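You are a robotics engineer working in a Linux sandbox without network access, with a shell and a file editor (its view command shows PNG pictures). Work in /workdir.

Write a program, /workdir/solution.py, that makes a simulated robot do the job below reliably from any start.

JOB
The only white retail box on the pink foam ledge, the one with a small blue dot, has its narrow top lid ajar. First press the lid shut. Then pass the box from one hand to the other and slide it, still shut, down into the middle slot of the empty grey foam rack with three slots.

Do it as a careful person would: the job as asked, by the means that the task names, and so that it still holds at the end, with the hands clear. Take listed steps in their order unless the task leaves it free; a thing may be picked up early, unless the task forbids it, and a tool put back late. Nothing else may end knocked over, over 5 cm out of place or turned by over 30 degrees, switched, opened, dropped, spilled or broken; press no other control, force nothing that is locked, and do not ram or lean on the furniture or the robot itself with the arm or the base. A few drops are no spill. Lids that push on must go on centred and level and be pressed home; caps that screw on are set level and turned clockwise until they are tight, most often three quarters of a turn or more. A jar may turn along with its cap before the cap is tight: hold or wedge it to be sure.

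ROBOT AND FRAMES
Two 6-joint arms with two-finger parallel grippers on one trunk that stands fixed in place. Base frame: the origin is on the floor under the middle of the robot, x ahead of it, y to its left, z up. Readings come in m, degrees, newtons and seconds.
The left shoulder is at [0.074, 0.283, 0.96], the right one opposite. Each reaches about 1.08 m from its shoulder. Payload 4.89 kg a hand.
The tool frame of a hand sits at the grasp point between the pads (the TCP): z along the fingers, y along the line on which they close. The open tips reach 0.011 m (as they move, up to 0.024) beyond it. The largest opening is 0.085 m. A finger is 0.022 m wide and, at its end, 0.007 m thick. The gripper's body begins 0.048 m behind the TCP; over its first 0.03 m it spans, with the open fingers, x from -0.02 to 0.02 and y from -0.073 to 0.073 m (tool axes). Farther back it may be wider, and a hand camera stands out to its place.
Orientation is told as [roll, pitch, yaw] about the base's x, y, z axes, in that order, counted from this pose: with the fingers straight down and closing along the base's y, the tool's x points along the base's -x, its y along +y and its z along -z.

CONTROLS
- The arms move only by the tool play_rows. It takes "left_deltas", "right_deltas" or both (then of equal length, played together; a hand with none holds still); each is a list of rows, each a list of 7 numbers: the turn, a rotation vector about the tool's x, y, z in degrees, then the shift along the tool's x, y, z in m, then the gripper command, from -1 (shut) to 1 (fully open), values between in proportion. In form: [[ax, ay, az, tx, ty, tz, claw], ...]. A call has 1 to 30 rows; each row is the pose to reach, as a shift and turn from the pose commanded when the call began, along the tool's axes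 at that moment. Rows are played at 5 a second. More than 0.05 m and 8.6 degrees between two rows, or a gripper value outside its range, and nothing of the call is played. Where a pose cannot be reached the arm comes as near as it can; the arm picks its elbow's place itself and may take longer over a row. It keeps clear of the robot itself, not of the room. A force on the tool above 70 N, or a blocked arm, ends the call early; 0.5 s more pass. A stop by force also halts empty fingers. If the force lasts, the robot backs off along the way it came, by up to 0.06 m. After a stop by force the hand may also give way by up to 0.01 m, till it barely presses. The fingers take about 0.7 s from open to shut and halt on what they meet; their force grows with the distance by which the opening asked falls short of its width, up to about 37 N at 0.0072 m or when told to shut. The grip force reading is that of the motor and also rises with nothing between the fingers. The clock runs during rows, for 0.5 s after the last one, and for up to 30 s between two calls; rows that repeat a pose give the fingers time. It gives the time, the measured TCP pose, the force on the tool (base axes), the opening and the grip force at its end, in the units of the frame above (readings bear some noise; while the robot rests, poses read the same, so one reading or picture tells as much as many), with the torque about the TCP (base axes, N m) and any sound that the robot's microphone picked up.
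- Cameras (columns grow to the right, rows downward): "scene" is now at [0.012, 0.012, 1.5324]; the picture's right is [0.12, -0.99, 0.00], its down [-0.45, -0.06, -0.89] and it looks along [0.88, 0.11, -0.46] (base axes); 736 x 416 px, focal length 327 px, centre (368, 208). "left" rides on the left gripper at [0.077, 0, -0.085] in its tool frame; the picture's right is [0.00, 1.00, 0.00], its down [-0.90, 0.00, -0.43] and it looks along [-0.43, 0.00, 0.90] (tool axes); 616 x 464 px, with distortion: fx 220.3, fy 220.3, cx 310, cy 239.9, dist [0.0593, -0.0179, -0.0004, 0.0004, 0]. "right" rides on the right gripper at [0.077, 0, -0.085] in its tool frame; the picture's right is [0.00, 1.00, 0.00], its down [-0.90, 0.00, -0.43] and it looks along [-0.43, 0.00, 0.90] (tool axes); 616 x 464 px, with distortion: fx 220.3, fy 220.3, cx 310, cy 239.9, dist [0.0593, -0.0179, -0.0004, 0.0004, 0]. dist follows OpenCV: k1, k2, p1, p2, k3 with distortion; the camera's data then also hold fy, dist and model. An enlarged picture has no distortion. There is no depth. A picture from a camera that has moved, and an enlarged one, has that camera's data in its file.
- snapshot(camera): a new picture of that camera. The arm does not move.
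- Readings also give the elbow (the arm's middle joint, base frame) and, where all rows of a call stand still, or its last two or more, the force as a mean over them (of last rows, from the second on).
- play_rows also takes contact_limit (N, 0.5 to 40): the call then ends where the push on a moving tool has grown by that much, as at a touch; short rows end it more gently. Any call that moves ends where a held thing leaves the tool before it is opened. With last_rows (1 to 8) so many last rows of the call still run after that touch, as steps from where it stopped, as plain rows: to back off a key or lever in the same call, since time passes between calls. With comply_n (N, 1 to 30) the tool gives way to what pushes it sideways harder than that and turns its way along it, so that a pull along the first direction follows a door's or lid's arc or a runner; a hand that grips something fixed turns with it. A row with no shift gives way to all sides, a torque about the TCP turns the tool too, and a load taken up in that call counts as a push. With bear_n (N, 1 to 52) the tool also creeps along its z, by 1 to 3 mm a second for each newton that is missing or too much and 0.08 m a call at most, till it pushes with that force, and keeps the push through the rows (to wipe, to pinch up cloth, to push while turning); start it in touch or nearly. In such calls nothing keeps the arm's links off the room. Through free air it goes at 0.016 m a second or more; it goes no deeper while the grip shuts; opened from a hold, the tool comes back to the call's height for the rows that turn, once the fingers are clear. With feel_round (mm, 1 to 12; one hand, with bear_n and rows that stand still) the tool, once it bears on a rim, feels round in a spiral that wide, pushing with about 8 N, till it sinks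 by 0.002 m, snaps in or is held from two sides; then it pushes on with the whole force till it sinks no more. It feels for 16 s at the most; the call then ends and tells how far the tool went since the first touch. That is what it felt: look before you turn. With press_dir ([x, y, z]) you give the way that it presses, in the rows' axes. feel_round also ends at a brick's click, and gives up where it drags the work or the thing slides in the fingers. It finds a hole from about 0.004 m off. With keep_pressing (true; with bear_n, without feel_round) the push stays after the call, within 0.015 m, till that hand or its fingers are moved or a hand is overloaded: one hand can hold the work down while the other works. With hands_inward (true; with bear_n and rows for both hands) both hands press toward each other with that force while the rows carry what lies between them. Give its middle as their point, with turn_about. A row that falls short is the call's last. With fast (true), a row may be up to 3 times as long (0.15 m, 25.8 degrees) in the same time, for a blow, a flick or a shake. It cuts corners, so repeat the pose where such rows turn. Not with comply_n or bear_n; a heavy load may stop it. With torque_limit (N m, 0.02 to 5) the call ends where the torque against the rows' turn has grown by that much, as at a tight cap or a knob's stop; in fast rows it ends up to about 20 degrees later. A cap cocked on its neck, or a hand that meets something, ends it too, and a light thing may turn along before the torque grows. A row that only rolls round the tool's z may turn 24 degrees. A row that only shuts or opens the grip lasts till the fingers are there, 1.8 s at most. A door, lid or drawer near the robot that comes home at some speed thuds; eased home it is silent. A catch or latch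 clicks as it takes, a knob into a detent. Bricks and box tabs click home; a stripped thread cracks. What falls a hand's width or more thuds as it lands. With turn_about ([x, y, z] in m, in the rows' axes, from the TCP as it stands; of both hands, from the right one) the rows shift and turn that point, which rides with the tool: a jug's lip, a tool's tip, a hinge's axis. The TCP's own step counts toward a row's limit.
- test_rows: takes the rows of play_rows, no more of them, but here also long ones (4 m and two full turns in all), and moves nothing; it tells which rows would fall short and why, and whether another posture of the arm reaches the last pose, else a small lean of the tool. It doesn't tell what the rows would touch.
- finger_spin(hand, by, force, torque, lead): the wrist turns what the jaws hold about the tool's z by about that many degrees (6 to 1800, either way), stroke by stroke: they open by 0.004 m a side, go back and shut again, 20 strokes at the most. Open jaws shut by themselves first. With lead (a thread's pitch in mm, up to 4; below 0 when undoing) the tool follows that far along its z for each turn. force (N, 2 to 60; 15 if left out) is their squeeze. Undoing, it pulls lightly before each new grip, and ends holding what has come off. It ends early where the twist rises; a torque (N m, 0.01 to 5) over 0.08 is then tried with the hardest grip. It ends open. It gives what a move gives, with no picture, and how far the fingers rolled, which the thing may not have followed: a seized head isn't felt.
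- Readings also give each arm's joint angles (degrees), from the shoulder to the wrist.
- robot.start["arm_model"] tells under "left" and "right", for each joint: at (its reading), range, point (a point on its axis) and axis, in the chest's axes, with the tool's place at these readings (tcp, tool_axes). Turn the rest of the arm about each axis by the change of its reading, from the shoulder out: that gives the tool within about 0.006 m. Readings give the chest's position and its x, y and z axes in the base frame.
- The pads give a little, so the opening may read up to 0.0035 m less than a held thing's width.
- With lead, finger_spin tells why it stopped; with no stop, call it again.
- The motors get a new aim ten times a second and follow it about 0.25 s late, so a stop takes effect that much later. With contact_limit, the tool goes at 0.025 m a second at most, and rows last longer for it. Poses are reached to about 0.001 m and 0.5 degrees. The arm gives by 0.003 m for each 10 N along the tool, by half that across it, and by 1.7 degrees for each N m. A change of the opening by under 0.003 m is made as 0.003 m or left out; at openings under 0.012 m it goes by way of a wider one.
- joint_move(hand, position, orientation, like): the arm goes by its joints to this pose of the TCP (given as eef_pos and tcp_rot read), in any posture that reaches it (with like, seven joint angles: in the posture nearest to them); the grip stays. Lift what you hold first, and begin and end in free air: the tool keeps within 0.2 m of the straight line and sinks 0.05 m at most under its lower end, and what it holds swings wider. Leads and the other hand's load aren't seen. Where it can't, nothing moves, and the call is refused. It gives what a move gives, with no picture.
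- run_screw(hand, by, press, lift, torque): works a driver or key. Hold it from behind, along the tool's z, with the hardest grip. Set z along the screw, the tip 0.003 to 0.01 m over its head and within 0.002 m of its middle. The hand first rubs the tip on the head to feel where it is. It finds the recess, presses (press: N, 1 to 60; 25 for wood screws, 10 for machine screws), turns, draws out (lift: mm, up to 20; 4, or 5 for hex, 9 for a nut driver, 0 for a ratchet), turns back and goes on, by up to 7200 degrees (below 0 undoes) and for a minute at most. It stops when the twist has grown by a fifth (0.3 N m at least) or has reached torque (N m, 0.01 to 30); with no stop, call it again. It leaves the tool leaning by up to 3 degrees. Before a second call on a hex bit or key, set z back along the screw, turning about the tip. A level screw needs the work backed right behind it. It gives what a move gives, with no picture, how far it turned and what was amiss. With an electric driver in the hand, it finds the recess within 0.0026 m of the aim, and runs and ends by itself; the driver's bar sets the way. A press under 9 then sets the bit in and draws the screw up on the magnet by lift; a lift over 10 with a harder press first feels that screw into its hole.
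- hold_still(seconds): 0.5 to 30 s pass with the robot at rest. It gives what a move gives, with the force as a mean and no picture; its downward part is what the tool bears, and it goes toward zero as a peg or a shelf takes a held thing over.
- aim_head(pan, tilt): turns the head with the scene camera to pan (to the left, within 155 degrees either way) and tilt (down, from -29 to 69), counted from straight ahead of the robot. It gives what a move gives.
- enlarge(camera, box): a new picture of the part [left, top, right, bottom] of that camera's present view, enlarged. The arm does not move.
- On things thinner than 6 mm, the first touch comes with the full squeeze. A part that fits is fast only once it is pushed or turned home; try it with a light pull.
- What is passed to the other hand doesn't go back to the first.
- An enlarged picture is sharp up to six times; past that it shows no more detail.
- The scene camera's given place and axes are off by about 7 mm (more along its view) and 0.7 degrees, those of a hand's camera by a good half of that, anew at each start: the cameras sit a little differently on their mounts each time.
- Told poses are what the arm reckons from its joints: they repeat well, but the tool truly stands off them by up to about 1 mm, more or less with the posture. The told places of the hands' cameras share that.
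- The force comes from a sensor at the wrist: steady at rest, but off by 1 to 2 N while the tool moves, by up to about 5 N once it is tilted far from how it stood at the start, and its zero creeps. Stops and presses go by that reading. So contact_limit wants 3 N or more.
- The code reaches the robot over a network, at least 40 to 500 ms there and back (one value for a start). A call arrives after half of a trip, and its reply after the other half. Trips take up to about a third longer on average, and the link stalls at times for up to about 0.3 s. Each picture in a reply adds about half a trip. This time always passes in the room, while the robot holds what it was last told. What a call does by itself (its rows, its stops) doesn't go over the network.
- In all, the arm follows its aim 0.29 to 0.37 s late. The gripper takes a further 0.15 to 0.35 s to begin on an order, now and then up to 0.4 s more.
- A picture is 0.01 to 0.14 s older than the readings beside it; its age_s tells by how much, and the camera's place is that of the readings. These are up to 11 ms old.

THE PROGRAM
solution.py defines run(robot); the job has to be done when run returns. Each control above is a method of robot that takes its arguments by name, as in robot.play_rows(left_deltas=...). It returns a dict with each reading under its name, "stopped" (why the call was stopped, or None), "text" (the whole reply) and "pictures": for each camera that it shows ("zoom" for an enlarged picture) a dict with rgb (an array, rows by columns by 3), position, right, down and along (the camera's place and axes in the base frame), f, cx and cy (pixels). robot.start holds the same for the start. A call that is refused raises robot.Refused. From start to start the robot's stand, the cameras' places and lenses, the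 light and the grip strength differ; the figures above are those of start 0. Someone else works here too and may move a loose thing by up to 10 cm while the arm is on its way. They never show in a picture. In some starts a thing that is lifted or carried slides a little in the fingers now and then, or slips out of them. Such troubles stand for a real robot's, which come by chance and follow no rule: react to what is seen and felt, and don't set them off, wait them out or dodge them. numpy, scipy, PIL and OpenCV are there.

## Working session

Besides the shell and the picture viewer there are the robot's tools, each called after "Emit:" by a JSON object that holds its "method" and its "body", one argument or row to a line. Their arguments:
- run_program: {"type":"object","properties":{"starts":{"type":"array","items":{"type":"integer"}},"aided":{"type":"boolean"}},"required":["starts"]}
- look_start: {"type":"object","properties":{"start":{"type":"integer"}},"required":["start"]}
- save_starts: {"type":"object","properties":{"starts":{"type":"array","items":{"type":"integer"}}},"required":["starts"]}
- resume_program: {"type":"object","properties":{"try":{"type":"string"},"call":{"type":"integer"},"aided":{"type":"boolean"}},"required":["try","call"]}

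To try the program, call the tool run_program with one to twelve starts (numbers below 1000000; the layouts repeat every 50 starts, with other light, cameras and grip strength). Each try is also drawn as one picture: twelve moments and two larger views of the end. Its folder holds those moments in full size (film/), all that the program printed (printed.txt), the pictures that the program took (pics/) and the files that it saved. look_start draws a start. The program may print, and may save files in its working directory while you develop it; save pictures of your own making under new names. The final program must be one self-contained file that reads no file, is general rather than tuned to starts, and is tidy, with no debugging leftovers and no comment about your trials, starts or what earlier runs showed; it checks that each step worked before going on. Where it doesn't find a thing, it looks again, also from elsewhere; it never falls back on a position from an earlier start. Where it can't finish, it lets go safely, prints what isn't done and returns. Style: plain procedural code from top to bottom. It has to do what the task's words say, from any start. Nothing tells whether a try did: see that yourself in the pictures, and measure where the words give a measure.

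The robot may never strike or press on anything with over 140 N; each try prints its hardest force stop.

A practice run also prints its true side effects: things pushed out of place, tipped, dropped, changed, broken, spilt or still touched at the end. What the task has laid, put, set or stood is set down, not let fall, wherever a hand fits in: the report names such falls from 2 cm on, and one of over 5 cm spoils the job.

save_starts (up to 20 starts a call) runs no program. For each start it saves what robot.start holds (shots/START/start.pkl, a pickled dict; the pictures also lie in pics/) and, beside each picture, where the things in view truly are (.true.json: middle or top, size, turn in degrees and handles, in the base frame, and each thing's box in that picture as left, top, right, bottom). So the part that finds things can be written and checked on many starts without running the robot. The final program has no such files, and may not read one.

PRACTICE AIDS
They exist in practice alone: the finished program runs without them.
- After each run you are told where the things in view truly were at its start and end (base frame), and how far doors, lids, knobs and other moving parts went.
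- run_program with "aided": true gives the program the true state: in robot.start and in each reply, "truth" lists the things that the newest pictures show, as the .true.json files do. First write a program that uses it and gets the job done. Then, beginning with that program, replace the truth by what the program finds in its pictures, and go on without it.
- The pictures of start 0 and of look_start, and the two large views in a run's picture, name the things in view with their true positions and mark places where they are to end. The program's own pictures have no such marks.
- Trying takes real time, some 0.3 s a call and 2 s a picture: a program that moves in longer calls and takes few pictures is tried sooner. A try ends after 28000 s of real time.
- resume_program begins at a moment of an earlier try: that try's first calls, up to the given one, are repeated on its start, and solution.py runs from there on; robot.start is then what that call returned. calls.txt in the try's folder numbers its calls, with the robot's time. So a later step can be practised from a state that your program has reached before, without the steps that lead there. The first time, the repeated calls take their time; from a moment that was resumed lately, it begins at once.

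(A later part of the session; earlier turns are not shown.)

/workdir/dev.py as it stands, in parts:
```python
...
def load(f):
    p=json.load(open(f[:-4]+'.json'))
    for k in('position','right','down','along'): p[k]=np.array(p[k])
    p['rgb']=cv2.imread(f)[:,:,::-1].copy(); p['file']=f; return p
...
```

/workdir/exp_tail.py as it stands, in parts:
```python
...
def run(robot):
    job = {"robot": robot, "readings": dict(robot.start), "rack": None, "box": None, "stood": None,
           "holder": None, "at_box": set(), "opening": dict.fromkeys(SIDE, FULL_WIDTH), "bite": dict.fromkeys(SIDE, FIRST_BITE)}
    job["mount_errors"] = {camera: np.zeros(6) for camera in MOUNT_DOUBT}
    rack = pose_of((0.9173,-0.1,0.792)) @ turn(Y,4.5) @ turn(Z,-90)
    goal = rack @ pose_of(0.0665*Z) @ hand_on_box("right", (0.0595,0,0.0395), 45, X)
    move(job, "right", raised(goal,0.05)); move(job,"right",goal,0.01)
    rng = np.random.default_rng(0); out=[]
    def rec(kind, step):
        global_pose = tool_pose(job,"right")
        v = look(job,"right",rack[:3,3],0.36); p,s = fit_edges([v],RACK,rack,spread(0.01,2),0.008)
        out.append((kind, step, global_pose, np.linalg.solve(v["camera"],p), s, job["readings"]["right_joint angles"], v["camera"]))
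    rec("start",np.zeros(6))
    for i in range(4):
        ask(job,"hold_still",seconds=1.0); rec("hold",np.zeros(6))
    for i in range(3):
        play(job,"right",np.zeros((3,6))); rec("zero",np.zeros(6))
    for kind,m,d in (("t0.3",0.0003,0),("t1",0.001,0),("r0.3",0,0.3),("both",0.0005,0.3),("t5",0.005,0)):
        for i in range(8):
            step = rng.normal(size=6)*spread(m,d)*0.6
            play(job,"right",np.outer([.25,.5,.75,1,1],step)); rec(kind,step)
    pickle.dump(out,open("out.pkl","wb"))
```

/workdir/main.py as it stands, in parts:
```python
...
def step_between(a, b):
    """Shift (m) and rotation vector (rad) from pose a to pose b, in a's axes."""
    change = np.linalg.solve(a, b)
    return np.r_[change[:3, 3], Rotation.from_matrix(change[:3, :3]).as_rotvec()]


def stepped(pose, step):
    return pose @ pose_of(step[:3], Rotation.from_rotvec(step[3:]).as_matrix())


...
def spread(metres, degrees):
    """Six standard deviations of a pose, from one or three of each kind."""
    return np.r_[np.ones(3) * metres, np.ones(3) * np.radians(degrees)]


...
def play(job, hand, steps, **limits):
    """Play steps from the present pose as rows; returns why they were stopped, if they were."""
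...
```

```bash
cd /workdir && python3 - <<'EOF'
s=open('exp_tail.py').read()
i=s.index('    rec("start"'); j=s.index('    pickle.dump')
s=s[:i]+'''    rec("start",np.zeros(6))
    for kind,km,kd in (("k3",0.003,1.5),("k4",0.005,2.5),("k2",0.0024,1.2)):
        for i in range(7):
            step = rng.normal(size=6)*spread(0.0004,0.2)
            kick = np.r_[km*np.array([-.707,0,-.707]),0,np.radians(kd),0]
            play(job,"right",[step+kick,step+kick,step]); rec(kind,step)
    for i in range(3):
        for sgn in (1,-1):
            step=np.r_[sgn*0.009*np.array([.707,0,.707]),0,0,0]
            play(job,"right",np.outer([1/3,2/3,1,1,1],step),**({"contact_limit":6} if i else {})); rec("dn",step)
'''+s[j:]
open('exp_tail.py','w').write(s)
EOF
cat main.py exp_tail.py > solution.py; cat > t4.py <<'EOF'
import pickle,numpy as np, main as S, glob
np.set_printoptions(precision=2,suppress=True,linewidth=220,formatter={'float':lambda x:f'{x:5.2f}'})
o=pickle.load(open(sorted(glob.glob('runs/*/out.pkl'))[-1],'rb')); U=np.r_[1000,1000,1000,57.3,57.3,57.3]
mount=np.linalg.solve(o[0][2],o[0][6]); true=[np.linalg.inv(mount@a[3]) for a in o]
c=o[0][2]; ct=true[0]
for i in range(1,len(o)):
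    c=S.stepped(c,o[i][1]); ct=S.stepped(ct,o[i][1])
    print(f'{o[i][0]:5s} cmd-meas',S.step_between(o[i][2],c)*U,'cmd-cam',S.step_between(true[i],ct)*U)
EOF
```

```text
(no output)
```

Emit:
{"method": "run_program", "body": {
  "starts": [0],
  "aided": true
}}

```text
start 0: the program ran to its end; ended at 57 s after 85 calls; force stops 0; side effects: none; picture: runs/010_start0/film.png
truly, at the start (base frame, m): blue-dot retail box lid middle [0.907, 0.158, 0.88], turned to 23.3 degrees (shut 0.0, open 110.0); blue-dot retail box middle [0.906, 0.158, 0.812], turned -72.0 degrees; middle rack slot top [0.915, -0.1, 0.762], turned -90.0 degrees; blue-dot retail box left dust flap middle [0.883, 0.227, 0.876], turned to 13.4 degrees (shut 0.0, open 90.0); blue-dot retail box tuck tab middle [0.896, 0.155, 0.878], turned to 103.0 degrees (shut 90.0, open 22.0); mobile phone middle [0.906, 0.358, 0.754], turned -89.0 degrees
truly, at the end (base frame, m): blue-dot retail box lid middle [0.907, 0.158, 0.88], turned to 23.3 degrees (shut 0.0, open 110.0); blue-dot retail box middle [0.906, 0.158, 0.812], turned -72.0 degrees; middle rack slot top [0.915, -0.1, 0.762], turned -90.0 degrees; foam box rack middle [0.916, -0.1, 0.775], turned -90.0 degrees; grey tape ball middle [0.878, -0.289, 0.755], turned -90.0 degrees; backing strip hank middle [1.069, -0.018, 0.801], turned -90.0 degrees; blue-dot retail box right dust flap middle [0.928, 0.089, 0.876], turned to 13.4 degrees (shut 0.0, open 90.0); white backing scrap middle [1.064, -0.358, 0.8], turned -90.0 degrees; first foam jig middle [1.186, -0.176, 0.812], turned -90.0 degrees; white backing scrap middle [1.046, -0.392, 0.799], turned -90.0 degrees; white backing scrap middle [1.056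, 0.089, 0.799], turned -90.0 degrees; first green pallet middle [1.181, -0.017, 0.794], slid to -0.0 (shut 0.0, open 0.343); blue-dot retail box tuck tab middle [0.896, 0.155, 0.878], turned to 103.0 degrees (shut 90.0, open 22.0); pink-dot retail box left dust flap middle [1.187, 0.014, 0.809], turned to 80.0 degrees (shut 0.0, open 90.0); pink-dot retail box tuck tab middle [1.168, 0.094, 0.802], turned to 16.0 degrees (shut 90.0, open 22.0); blue-dot retail box left dust flap middle [0.883, 0.227, 0.876], turned to 13.4 degrees (shut 0.0, open 90.0)
truly, parts that move: blue-dot retail box lid turns from 0 (shut) to 110 (open) degrees: 23.3 at the start, 23.3 to 23.3 on the way, 23.3 at the end; blue-dot retail box left dust flap turns from 0 (shut) to 90 (open) degrees: 13.4 at the start, 13.4 to 13.4 on the way, 13.4 at the end; blue-dot retail box tuck tab turns from 90 (shut) to 22 (open) degrees: 103 at the start, 103 to 103 on the way, 103 at the end; first green pallet slides from 0 (shut) to 343 (open) mm: -0 at the start, -0 to -0 on the way, -0 at the end; pink-dot retail box tuck tab turns from 90 (shut) to 22 (open) degrees: 16 at the start, 16 to 16 on the way, 16 at the end; pink-dot retail box lid turns from 0 (shut) to 110 (open) degrees: 84.4 at the start, 84.4 to 84.4 on the way, 84.4 at the end; second green pallet slides from 0 (shut) to 343 (open) mm: 0 at the start, 0 to 0 on the way, 0 at the end; blue-dot retail box right dust flap turns from 0 (shut) to 90 (open) degrees: 13.4 at the start, 13.4 to 13.4 on the way, 13.4 at the end
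```

```bash
cd /workdir && python3 t4.py
```

```text
k3    cmd-meas [ 0.39 -0.35 -0.11 -0.26  0.32 -0.17] cmd-cam [ 0.23 -0.32  0.05 -0.31  0.32 -0.18]
k3    cmd-meas [ 0.99  0.19  0.11  0.09  0.20 -0.16] cmd-cam [ 0.89  0.08  0.11  0.10  0.12 -0.17]
k3    cmd-meas [ 0.39 -0.31 -0.35  0.04  0.29 -0.19] cmd-cam [ 0.42 -0.20  0.05 -0.04  0.31 -0.24]
k3    cmd-meas [ 0.05 -0.20  0.08 -0.14  0.10 -0.49] cmd-cam [ 0.10 -0.35  0.37 -0.15  0.10 -0.51]
k3    cmd-meas [ 0.88 -0.62  0.24  0.06  0.17 -0.14] cmd-cam [ 0.48 -0.38  0.43  0.08  0.34 -0.16]
k3    cmd-meas [ 0.43 -0.31  0.42 -0.12  0.45 -0.32] cmd-cam [ 0.50 -0.08  0.39 -0.06  0.46 -0.36]
k3    cmd-meas [ 0.22 -0.52 -0.19 -0.12  0.35 -0.50] cmd-cam [ 0.04 -0.19 -0.12 -0.09  0.36 -0.49]
k4    cmd-meas [ 0.97 -0.26  0.55 -0.18  0.25 -0.15] cmd-cam [ 0.42  0.25  0.83 -0.10  0.32 -0.25]
k4    cmd-meas [ 0.59 -0.24  0.31  0.09  0.09 -0.33] cmd-cam [ 0.26 -0.09  0.48  0.13  0.11 -0.33]
k4    cmd-meas [ 0.47 -0.48 -0.11  0.12  0.31 -0.11] cmd-cam [ 0.32 -0.23  0.07  0.10  0.32 -0.19]
k4    cmd-meas [ 0.55 -0.21 -0.29 -0.08  0.37 -0.17] cmd-cam [ 0.33  0.30  0.05 -0.10  0.37 -0.21]
k4    cmd-meas [ 0.58 -0.14 -0.07 -0.22  0.35 -0.53] cmd-cam [ 0.49 -0.06  0.27 -0.19  0.30 -0.54]
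k4    cmd-meas [ 0.76 -0.45  0.31 -0.41  0.21 -0.27] cmd-cam [ 0.82 -0.34  0.38 -0.42  0.16 -0.31]
k4    cmd-meas [ 0.77  0.15  0.37 -0.09  0.09 -0.14] cmd-cam [ 0.51  0.33  0.49 -0.11  0.07 -0.21]
k2    cmd-meas [ 0.57  0.03 -0.21 -0.15  0.10 -0.20] cmd-cam [ 0.50  0.34 -0.06 -0.19  0.06 -0.24]
k2    cmd-meas [ 0.68 -0.18 -0.16 -0.06  0.20 -0.34] cmd-cam [ 0.60  0.06  0.17 -0.08  0.17 -0.32]
k2    cmd-meas [ 0.60 -0.53 -0.29  0.01  0.26 -0.50] cmd-cam [ 0.38 -0.09  0.07  0.00  0.22 -0.53]
k2    cmd-meas [-0.07 -0.48 -0.25 -0.01  0.49 -0.17] cmd-cam [ 0.21 -0.42  0.24 -0.03  0.44 -0.22]
k2    cmd-meas [ 0.02 -0.56  0.20 -0.06  0.29 -0.24] cmd-cam [ 0.30 -0.34  0.30 -0.04  0.28 -0.25]
k2    cmd-meas [-0.13 -0.56 -0.05 -0.17  0.42 -0.37] cmd-cam [ 0.64 -0.23  0.40 -0.15  0.38 -0.37]
k2    cmd-meas [ 0.71 -0.10  0.33 -0.03  0.32 -0.10] cmd-cam [ 0.59  0.23  0.54 -0.12  0.31 -0.17]
dn    cmd-meas [ 0.07 -0.27  0.29 -0.10  0.33 -0.17] cmd-cam [ 0.22 -0.08  0.55 -0.15  0.31 -0.17]
dn    cmd-meas [-0.07 -0.00 -0.00 -0.10  0.33 -0.17] cmd-cam [ 0.11  0.17  0.02 -0.09  0.31 -0.17]
dn    cmd-meas [ 0.19 -0.47  0.13 -0.10  0.33 -0.17] cmd-cam [ 0.20 -0.19  0.44 -0.16  0.31 -0.17]
dn    cmd-meas [ 0.04 -0.18 -0.45 -0.10  0.33 -0.17] cmd-cam [ 0.01  0.01 -0.20 -0.10  0.32 -0.17]
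dn    cmd-meas [ 0.26 -0.47  0.06 -0.10  0.33 -0.17] cmd-cam [ 0.19 -0.38  0.32 -0.17  0.30 -0.16]
dn    cmd-meas [ 0.54 -0.36  0.03 -0.10  0.33 -0.17] cmd-cam [ 0.43 -0.15  0.18 -0.10  0.31 -0.18]
```

```bash
cd /workdir && cat > t5.py <<'EOF'
import pickle,numpy as np, main as S, glob
from scipy.spatial.transform import Rotation as R
np.set_printoptions(precision=2,suppress=True,linewidth=220,formatter={'float':lambda x:f'{x:7.2f}'})
for f in sorted(glob.glob('runs/*/out.pkl')):
  o=pickle.load(open(f,'rb')); last=None
  for a in o:
    p=a[2]; 
    if last is not None and np.allclose(p,last): continue
    last=p
    print(p[:3,3]*1000,R.from_matrix(p[:3,:3]@S.FINGERS_DOWN).as_euler('xyz',degrees=True),np.degrees(R.from_matrix(p[:3,:3]@S.FINGERS_DOWN).as_rotvec()))
EOF
python3 t5.py
```

```text
[ 926.70 -159.30  897.50] [   6.20  -44.70   85.80] [  38.22  -31.62   83.37]
[ 925.60 -159.50  897.40] [   6.20  -44.70   85.80] [  38.22  -31.62   83.37]
[ 925.60 -159.40  897.50] [   6.20  -44.70   85.80] [  38.22  -31.62   83.37]
[ 924.50 -159.50  897.50] [   6.20  -44.70   85.80] [  38.22  -31.62   83.37]
[ 925.60 -158.50  896.70] [   6.20  -44.70   85.80] [  38.22  -31.62   83.37]
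[ 924.60 -158.60  895.80] [   6.20  -44.70   85.80] [  38.22  -31.62   83.37]
[ 924.60 -158.50  894.80] [   6.20  -44.70   85.80] [  38.22  -31.62   83.37]
[ 923.50 -157.90  894.30] [   6.20  -44.70   85.80] [  38.22  -31.62   83.37]
[ 923.40 -157.20  895.50] [   6.20  -44.70   85.80] [  38.22  -31.62   83.37]
[ 922.40 -157.40  895.20] [   6.20  -44.70   85.80] [  38.22  -31.62   83.37]
[ 922.50 -157.30  895.10] [   6.90  -44.60   85.30] [  38.52  -31.18   83.17]
[ 922.50 -157.30  895.30] [   7.10  -45.10   85.20] [  39.01  -31.48   83.08]
[ 922.30 -157.40  895.40] [   7.10  -44.70   84.80] [  38.57  -31.26   82.76]
[ 922.30 -157.40  895.50] [   7.00  -44.70   84.80] [  38.49  -31.33   82.73]
[ 922.60 -157.50  895.70] [   7.70  -45.10   84.70] [  39.30  -31.20   82.83]
[ 922.50 -157.50  895.60] [   7.50  -44.60   84.30] [  38.64  -31.03   82.45]
[ 922.50 -157.50  895.70] [   7.50  -44.60   84.40] [  38.68  -31.01   82.55]
[ 922.90 -158.60  896.10] [   8.20  -44.50   84.40] [  39.16  -30.44   82.81]
[ 922.50 -157.80  896.10] [   8.20  -44.50   84.40] [  39.16  -30.44   82.81]
[ 922.70 -159.00  896.40] [   7.80  -45.10   84.70] [  39.38  -31.13   82.86]
[ 922.70 -157.70  895.40] [   7.80  -45.10   84.70] [  39.38  -31.13   82.86]
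[ 922.70 -157.80  895.50] [   7.80  -45.10   84.70] [  39.38  -31.13   82.86]
[ 921.70 -160.80  894.40] [   7.80  -45.10   84.70] [  39.38  -31.13   82.86]
[ 920.80 -161.70  896.40] [   7.80  -45.10   84.70] [  39.38  -31.13   82.86]
[ 922.30 -162.60  894.50] [   7.80  -45.10   84.70] [  39.38  -31.13   82.86]
[ 914.90 -164.20  896.20] [   7.70  -45.10   84.70] [  39.30  -31.20   82.83]
[ 917.30 -166.60  898.20] [   7.80  -45.10   84.70] [  39.38  -31.13   82.86]
[ 915.20 -166.80  900.30] [   7.80  -45.10   84.70] [  39.38  -31.13   82.86]
[ 918.30 -166.10  902.70] [   7.80  -45.10   84.70] [  39.38  -31.13   82.86]
[ 922.60 -167.90  908.70] [   7.80  -45.10   84.70] [  39.38  -31.13   82.86]
[ 926.70 -159.30  897.50] [   6.20  -44.70   85.80] [  38.22  -31.62   83.37]
[ 926.40 -158.80  897.50] [   6.20  -45.10   85.40] [  38.37  -32.05   82.94]
[ 926.60 -159.10  897.90] [   6.80  -45.10   85.40] [  38.84  -31.63   83.15]
[ 926.20 -158.90  898.20] [   6.90  -45.30   85.40] [  39.07  -31.73   83.16]
[ 925.90 -159.60  898.20] [   6.80  -45.20   84.90] [  38.74  -31.85   82.67]
[ 925.50 -159.60  898.90] [   6.90  -45.40   85.30] [  39.11  -31.84   83.05]
[ 925.90 -159.80  899.00] [   6.90  -45.60   84.90] [  39.11  -32.11   82.65]
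[ 925.70 -159.10  898.40] [   7.10  -45.70   84.20] [  39.08  -32.24   82.05]
[ 925.70 -159.40  899.00] [   7.10  -45.30   84.20] [  38.79  -31.91   82.11]
[ 925.10 -159.90  898.00] [   7.90  -45.10   83.80] [  39.14  -31.31   82.06]
[ 924.70 -159.20  897.90] [   7.50  -45.60   84.20] [  39.32  -31.89   82.21]
[ 925.40 -158.40  897.40] [   7.40  -45.60   84.20] [  39.24  -31.96   82.18]
[ 924.90 -158.80  897.00] [   8.20  -45.50   83.50] [  39.55  -31.52   81.83]
[ 924.80 -158.70  896.60] [   8.20  -45.50   83.60] [  39.59  -31.49   81.92]
[ 924.60 -158.70  896.60] [   8.30  -45.50   84.10] [  39.85  -31.28   82.43]
[ 924.20 -157.90  896.30] [   8.40  -45.60   83.50] [  39.78  -31.47   81.89]
[ 923.40 -157.90  896.70] [   9.00  -45.60   83.00] [  40.08  -31.20   81.64]
[ 923.30 -158.30  896.90] [   9.70  -45.50   82.50] [  40.39  -30.78   81.44]
[ 923.70 -158.50  896.20] [   9.80  -45.90   82.70] [  40.82  -30.99   81.61]
[ 923.60 -158.30  897.40] [   9.80  -45.70   82.60] [  40.65  -30.85   81.54]
[ 923.80 -158.00  896.50] [   9.90  -45.60   82.10] [  40.48  -30.84   81.12]
[ 924.00 -157.90  897.10] [   9.90  -45.60   82.70] [  40.69  -30.67   81.68]
[ 922.70 -158.20  887.70] [   9.90  -45.60   82.60] [  40.66  -30.70   81.59]
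[ 924.00 -158.20  896.30] [   9.90  -45.60   82.60] [  40.66  -30.70   81.59]
[ 922.50 -158.00  887.70] [   9.90  -45.60   82.60] [  40.66  -30.70   81.59]
[ 923.80 -157.80  896.10] [   9.90  -45.60   82.60] [  40.66  -30.70   81.59]
[ 922.50 -157.90  887.70] [   9.90  -45.60   82.60] [  40.66  -30.70   81.59]
[ 923.70 -157.80  896.80] [   9.90  -45.60   82.60] [  40.66  -30.70   81.59]
```

```bash
cd /workdir && python3 - <<'EOF'
s=open('exp_tail.py').read()
i=s.index('    rec("start"'); j=s.index('    pickle.dump')
s=s[:i]+'''    rec("start",np.zeros(6))
    R=goal[:3,:3]
    for kind,step,n in (("x.2",np.r_[R.T@X*0.0002,0,0,0],12),("x2.3",np.r_[R.T@X*-0.0023,0,0,0],5),("z2.3",np.r_[R.T@Z*0.0023,0,0,0],5),
                        ("xyz",np.r_[R.T@np.array([0.0002,0.0001,-0.003]),0,0,0],8),
                        ("rz.1",np.r_[0,0,0,R.T@Z*np.radians(0.1)],10),("ry1.2",np.r_[0,0,0,0,np.radians(1.2),0],5)):
        for i in range(n):
            play(job,"right",[step]); rec(kind,step)
'''+s[j:]
open('exp_tail.py','w').write(s)
EOF
cat main.py exp_tail.py > solution.py; cat > t4.py <<'EOF'
import pickle,numpy as np, main as S, glob
np.set_printoptions(precision=2,suppress=True,linewidth=220,formatter={'float':lambda x:f'{x:6.2f}'})
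o=pickle.load(open(sorted(glob.glob('runs/*/out.pkl'))[-1],'rb')); U=np.r_[1000,1000,1000,57.3,57.3,57.3]
mount=np.linalg.solve(o[0][2],o[0][6]); true=[np.linalg.inv(mount@a[3]) for a in o]
c=o[0][2]; R=c[:3,:3]; B=lambda s:np.r_[R@s[:3],R@s[3:]]*U
for i in range(1,len(o)):
    c=S.stepped(c,o[i][1])
    print(f'{o[i][0]:5s} cmd',B(S.step_between(o[0][2],c)),'meas',B(S.step_between(o[0][2],o[i][2])),'cam',B(S.step_between(true[0],true[i])))
EOF
```

```text
(no output)
```

Emit:
{"method": "run_program", "body": {
  "starts": [0],
  "aided": true
}}

```text
start 0: the program ran to its end; ended at 66 s after 139 calls; force stops 0; side effects: none; picture: runs/011_start0/film.png
truly, at the start (base frame, m): blue-dot retail box lid middle [0.907, 0.158, 0.88], turned to 23.3 degrees (shut 0.0, open 110.0); blue-dot retail box middle [0.906, 0.158, 0.812], turned -72.0 degrees; middle rack slot top [0.915, -0.1, 0.762], turned -90.0 degrees; blue-dot retail box left dust flap middle [0.883, 0.227, 0.876], turned to 13.4 degrees (shut 0.0, open 90.0); blue-dot retail box tuck tab middle [0.896, 0.155, 0.878], turned to 103.0 degrees (shut 90.0, open 22.0); mobile phone middle [0.906, 0.358, 0.754], turned -89.0 degrees
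truly, at the end (base frame, m): blue-dot retail box lid middle [0.907, 0.158, 0.88], turned to 23.3 degrees (shut 0.0, open 110.0); blue-dot retail box middle [0.906, 0.158, 0.812], turned -72.0 degrees; middle rack slot top [0.915, -0.1, 0.762], turned -90.0 degrees; foam box rack middle [0.916, -0.1, 0.775], turned -90.0 degrees; grey tape ball middle [0.878, -0.289, 0.755], turned -90.0 degrees; backing strip hank middle [1.069, -0.018, 0.801], turned -90.0 degrees; blue-dot retail box right dust flap middle [0.928, 0.089, 0.876], turned to 13.4 degrees (shut 0.0, open 90.0); white backing scrap middle [1.064, -0.358, 0.8], turned -90.0 degrees; first foam jig middle [1.186, -0.176, 0.812], turned -90.0 degrees; white backing scrap middle [1.046, -0.392, 0.799], turned -90.0 degrees; first green pallet middle [1.181, -0.017, 0.794], slid to -0.0 (shut 0.0, open 0.343); blue-dot retail box tuck tab middle [0.896, 0.155, 0.878], turned to 103.0 degrees (shut 90.0, open 22.0); pink-dot retail box left dust flap middle [1.187, 0.014, 0.809], turned to 80.0 degrees (shut 0.0, open 90.0); pink-dot retail box tuck tab middle [1.168, 0.094, 0.802], turned to 16.0 degrees (shut 90.0, open 22.0); blue-dot retail box left dust flap middle [0.883, 0.227, 0.876], turned to 13.4 degrees (shut 0.0, open 90.0); pink-dot retail box lid middle [1.185, 0.094, 0.799], turned to 84.4 degrees (shut 0.0, open 110.0)
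truly, parts that move: blue-dot retail box lid turns from 0 (shut) to 110 (open) degrees: 23.3 at the start, 23.3 to 23.3 on the way, 23.3 at the end; blue-dot retail box left dust flap turns from 0 (shut) to 90 (open) degrees: 13.4 at the start, 13.4 to 13.4 on the way, 13.4 at the end; blue-dot retail box tuck tab turns from 90 (shut) to 22 (open) degrees: 103 at the start, 103 to 103 on the way, 103 at the end; first green pallet slides from 0 (shut) to 343 (open) mm: -0 at the start, -0 to -0 on the way, -0 at the end; pink-dot retail box tuck tab turns from 90 (shut) to 22 (open) degrees: 16 at the start, 16 to 16 on the way, 16 at the end; pink-dot retail box lid turns from 0 (shut) to 110 (open) degrees: 84.4 at the start, 84.4 to 84.4 on the way, 84.4 at the end; second green pallet slides from 0 (shut) to 343 (open) mm: 0 at the start, 0 to 0 on the way, 0 at the end; blue-dot retail box right dust flap turns from 0 (shut) to 90 (open) degrees: 13.4 at the start, 13.4 to 13.4 on the way, 13.4 at the end
```

```bash
cd /workdir && python3 t4.py
```

```text
x.2   cmd [  0.20   0.00   0.00  -0.00  -0.00   0.00] meas [ -0.00  -0.00   0.10  -0.00  -0.00   0.00] cam [ -0.06   0.02  -0.00  -0.01   0.01   0.00]
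x.2   cmd [  0.40   0.00   0.00  -0.00  -0.00   0.00] meas [  0.00   0.00   0.00  -0.00  -0.00   0.00] cam [ -0.04   0.01  -0.01  -0.00   0.02   0.00]
x.2   cmd [  0.60   0.00   0.00  -0.00  -0.00   0.00] meas [  0.00   0.00   0.00  -0.00  -0.00   0.00] cam [ -0.06  -0.01  -0.01  -0.00   0.01   0.00]
x.2   cmd [  0.80   0.00   0.00  -0.00  -0.00   0.00] meas [  0.70   0.30  -0.30   0.01   0.07   0.07] cam [  0.89   0.18  -0.18  -0.00   0.04  -0.00]
x.2   cmd [  1.00   0.00   0.00  -0.00  -0.00   0.00] meas [  0.80   0.30  -0.10  -0.00  -0.00   0.00] cam [  0.87   0.13   0.03  -0.00  -0.00  -0.01]
x.2   cmd [  1.20   0.00   0.00  -0.00  -0.00   0.00] meas [  0.80   0.30  -0.20  -0.00  -0.00   0.00] cam [  0.87   0.12   0.04  -0.01  -0.01  -0.01]
x.2   cmd [  1.40   0.00   0.00  -0.00  -0.00   0.00] meas [  0.80   0.30  -0.10  -0.00  -0.00   0.00] cam [  0.89   0.13  -0.01  -0.01   0.01  -0.01]
x.2   cmd [  1.60   0.01   0.00  -0.00  -0.00   0.00] meas [  0.80   0.30  -0.20  -0.00  -0.00   0.00] cam [  0.88   0.13   0.01  -0.00   0.00  -0.01]
x.2   cmd [  1.80   0.01   0.00  -0.00  -0.00   0.00] meas [  1.80   0.20  -0.10  -0.00  -0.00   0.00] cam [  1.84   0.23  -0.12  -0.01   0.01  -0.00]
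x.2   cmd [  2.00   0.01   0.00  -0.00  -0.00   0.00] meas [  1.80   0.20  -0.10  -0.00  -0.00   0.00] cam [  1.85   0.21   0.02   0.00  -0.01  -0.01]
x.2   cmd [  2.20   0.01   0.00  -0.00  -0.00   0.00] meas [  1.80   0.20  -0.10  -0.00  -0.00   0.00] cam [  1.83   0.21   0.01  -0.00  -0.01  -0.01]
x.2   cmd [  2.40   0.01   0.00  -0.00  -0.00   0.00] meas [  1.80   0.20  -0.10  -0.00  -0.00   0.00] cam [  1.85   0.21   0.02  -0.00  -0.01  -0.00]
x2.3  cmd [  0.10   0.00   0.00  -0.00  -0.00   0.00] meas [ -0.20   0.10  -0.00  -0.00  -0.00   0.00] cam [ -0.02  -0.04   0.22   0.01  -0.01  -0.00]
x2.3  cmd [ -2.20  -0.01  -0.00  -0.00  -0.00   0.00] meas [ -2.30   0.70  -0.30  -0.00  -0.00   0.00] cam [ -2.13   0.72  -0.10   0.00   0.04   0.00]
x2.3  cmd [ -4.50  -0.01  -0.01  -0.00  -0.00   0.00] meas [ -5.20   0.60   0.10  -0.00  -0.00   0.00] cam [ -5.05   0.38   0.12   0.01   0.03   0.02]
x2.3  cmd [ -6.80  -0.02  -0.01  -0.00  -0.00   0.00] meas [ -7.10   0.30   0.30  -0.00  -0.00   0.00] cam [ -7.10   0.10   0.21   0.01   0.00   0.01]
x2.3  cmd [ -9.10  -0.03  -0.02  -0.00  -0.00   0.00] meas [ -9.30  -0.10  -0.10  -0.00  -0.00   0.00] cam [ -9.16  -0.22   0.08   0.03  -0.01  -0.01]
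z2.3  cmd [ -9.10  -0.02   2.28  -0.00  -0.00   0.00] meas [ -9.40   0.10   2.10  -0.00  -0.00   0.00] cam [ -9.29  -0.21   2.19   0.03  -0.03  -0.00]
z2.3  cmd [ -9.11  -0.02   4.58  -0.00  -0.00   0.00] meas [ -9.20   0.00   4.80  -0.00  -0.00   0.00] cam [ -9.24  -0.13   4.94   0.02  -0.01  -0.01]
z2.3  cmd [ -9.11  -0.01   6.88  -0.00  -0.00   0.00] meas [ -9.20   0.00   6.90  -0.00  -0.00   0.00] cam [ -9.14  -0.12   6.98   0.01   0.02   0.00]
z2.3  cmd [ -9.12  -0.01   9.18  -0.00  -0.00   0.00] meas [ -9.40   0.10   8.90  -0.00  -0.00   0.00] cam [ -9.23  -0.12   9.00   0.01  -0.02  -0.01]
z2.3  cmd [ -9.12  -0.00  11.48  -0.00  -0.00   0.00] meas [ -9.10  -0.20  11.70  -0.00  -0.00   0.00] cam [ -9.10  -0.02  11.75  -0.01   0.01   0.01]
xyz   cmd [ -8.91   0.09   8.48  -0.00  -0.00   0.00] meas [ -9.40   0.90   8.60   0.01   0.07   0.07] cam [ -9.30   0.99   8.71   0.01   0.00   0.00]
xyz   cmd [ -8.71   0.19   5.48  -0.00  -0.00   0.00] meas [ -9.40   1.00   5.60  -0.00  -0.00   0.00] cam [ -9.26   0.77   5.68   0.01   0.01   0.01]
xyz   cmd [ -8.51   0.28   2.48  -0.00  -0.00   0.00] meas [ -9.30   0.80   2.50  -0.00  -0.00   0.00] cam [ -9.31   0.77   2.77   0.02  -0.01  -0.00]
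xyz   cmd [ -8.30   0.37  -0.52  -0.00  -0.00   0.00] meas [ -9.30   1.00  -0.10  -0.00  -0.00   0.00] cam [ -9.34   0.74  -0.20   0.01  -0.03  -0.02]
xyz   cmd [ -8.10   0.47  -3.51  -0.00  -0.00   0.00] meas [ -8.30   1.00  -3.40  -0.00  -0.00   0.00] cam [ -8.23   0.79  -3.21   0.01  -0.01  -0.00]
xyz   cmd [ -7.89   0.56  -6.51  -0.00  -0.00   0.00] meas [ -8.40   0.90  -6.50  -0.00  -0.00   0.00] cam [ -8.23   0.78  -6.24   0.01   0.02   0.00]
xyz   cmd [ -7.69   0.65  -9.51  -0.00  -0.00   0.00] meas [ -8.40   0.90  -9.40   0.01   0.07   0.07] cam [ -8.31   0.67  -9.25   0.02   0.00   0.02]
xyz   cmd [ -7.48   0.75 -12.51  -0.00  -0.00   0.00] meas [ -8.40   2.10 -12.40   0.01   0.07   0.07] cam [ -8.46   1.66 -12.35  -0.01  -0.02  -0.01]
rz.1  cmd [ -7.48   0.75 -12.51  -0.00   0.00   0.10] meas [ -8.40   2.00 -12.20  -0.00  -0.00   0.00] cam [ -8.45   1.65 -12.19   0.00  -0.03  -0.00]
rz.1  cmd [ -7.48   0.75 -12.51  -0.00   0.00   0.20] meas [ -8.40   2.00 -12.20  -0.00  -0.00   0.00] cam [ -8.46   1.62 -12.21   0.00  -0.04   0.00]
rz.1  cmd [ -7.48   0.75 -12.51  -0.00   0.00   0.30] meas [ -8.40   2.00 -12.20  -0.00  -0.00   0.00] cam [ -8.45   1.63 -12.21   0.00  -0.03  -0.01]
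rz.1  cmd [ -7.48   0.75 -12.51  -0.00   0.00   0.40] meas [ -8.40   2.00 -12.20  -0.00  -0.00   0.00] cam [ -8.45   1.63 -12.22   0.00  -0.04  -0.00]
rz.1  cmd [ -7.48   0.75 -12.51  -0.00   0.00   0.50] meas [ -8.40   2.00 -12.20  -0.00  -0.00   0.00] cam [ -8.48   1.62 -12.20  -0.00  -0.04  -0.01]
rz.1  cmd [ -7.48   0.75 -12.51  -0.00   0.00   0.60] meas [ -8.40   2.00 -12.20  -0.00  -0.00   0.00] cam [ -8.48   1.64 -12.21  -0.00  -0.04  -0.01]
rz.1  cmd [ -7.48   0.75 -12.51  -0.00   0.00   0.70] meas [ -8.20   2.00 -12.30  -0.00  -0.00   0.50] cam [ -8.41   1.63 -12.30   0.00  -0.02   0.49]
rz.1  cmd [ -7.48   0.75 -12.51  -0.00   0.00   0.80] meas [ -8.30   2.00 -12.20  -0.00  -0.00   0.50] cam [ -8.42   1.65 -12.22   0.01  -0.02   0.50]
rz.1  cmd [ -7.48   0.75 -12.51  -0.00   0.00   0.90] meas [ -8.30   2.00 -12.20  -0.00  -0.00   0.50] cam [ -8.43   1.64 -12.20   0.00  -0.02   0.49]
rz.1  cmd [ -7.48   0.75 -12.51  -0.00   0.00   1.00] meas [ -8.30   2.00 -12.20  -0.00  -0.00   0.50] cam [ -8.43   1.63 -12.22   0.01  -0.02   0.49]
ry1.2 cmd [ -7.48   0.75 -12.51  -1.20  -0.01   1.09] meas [ -8.10   0.90 -12.30  -0.91  -0.09   0.96] cam [ -8.31   0.85 -12.20  -0.97  -0.11   0.99]
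ry1.2 cmd [ -7.48   0.75 -12.51  -2.39  -0.03   1.18] meas [ -8.00   1.10 -11.90  -1.99   0.28   1.04] cam [ -8.21   0.94 -12.13  -2.05   0.24   1.00]
ry1.2 cmd [ -7.48   0.75 -12.51  -3.59  -0.04   1.28] meas [ -8.10   1.30 -12.10  -3.50   0.15   1.03] cam [ -8.17   1.08 -12.36  -3.51   0.13   1.02]
ry1.2 cmd [ -7.48   0.75 -12.51  -4.79  -0.05   1.37] meas [ -8.00   1.40 -12.00  -4.41   0.06   1.00] cam [ -8.14   1.08 -12.48  -4.48   0.01   1.00]
ry1.2 cmd [ -7.48   0.75 -12.51  -5.98  -0.07   1.46] meas [ -8.10   1.40 -12.00  -5.52  -0.11   1.00] cam [ -8.16   1.18 -12.49  -5.49  -0.11   1.01]
```

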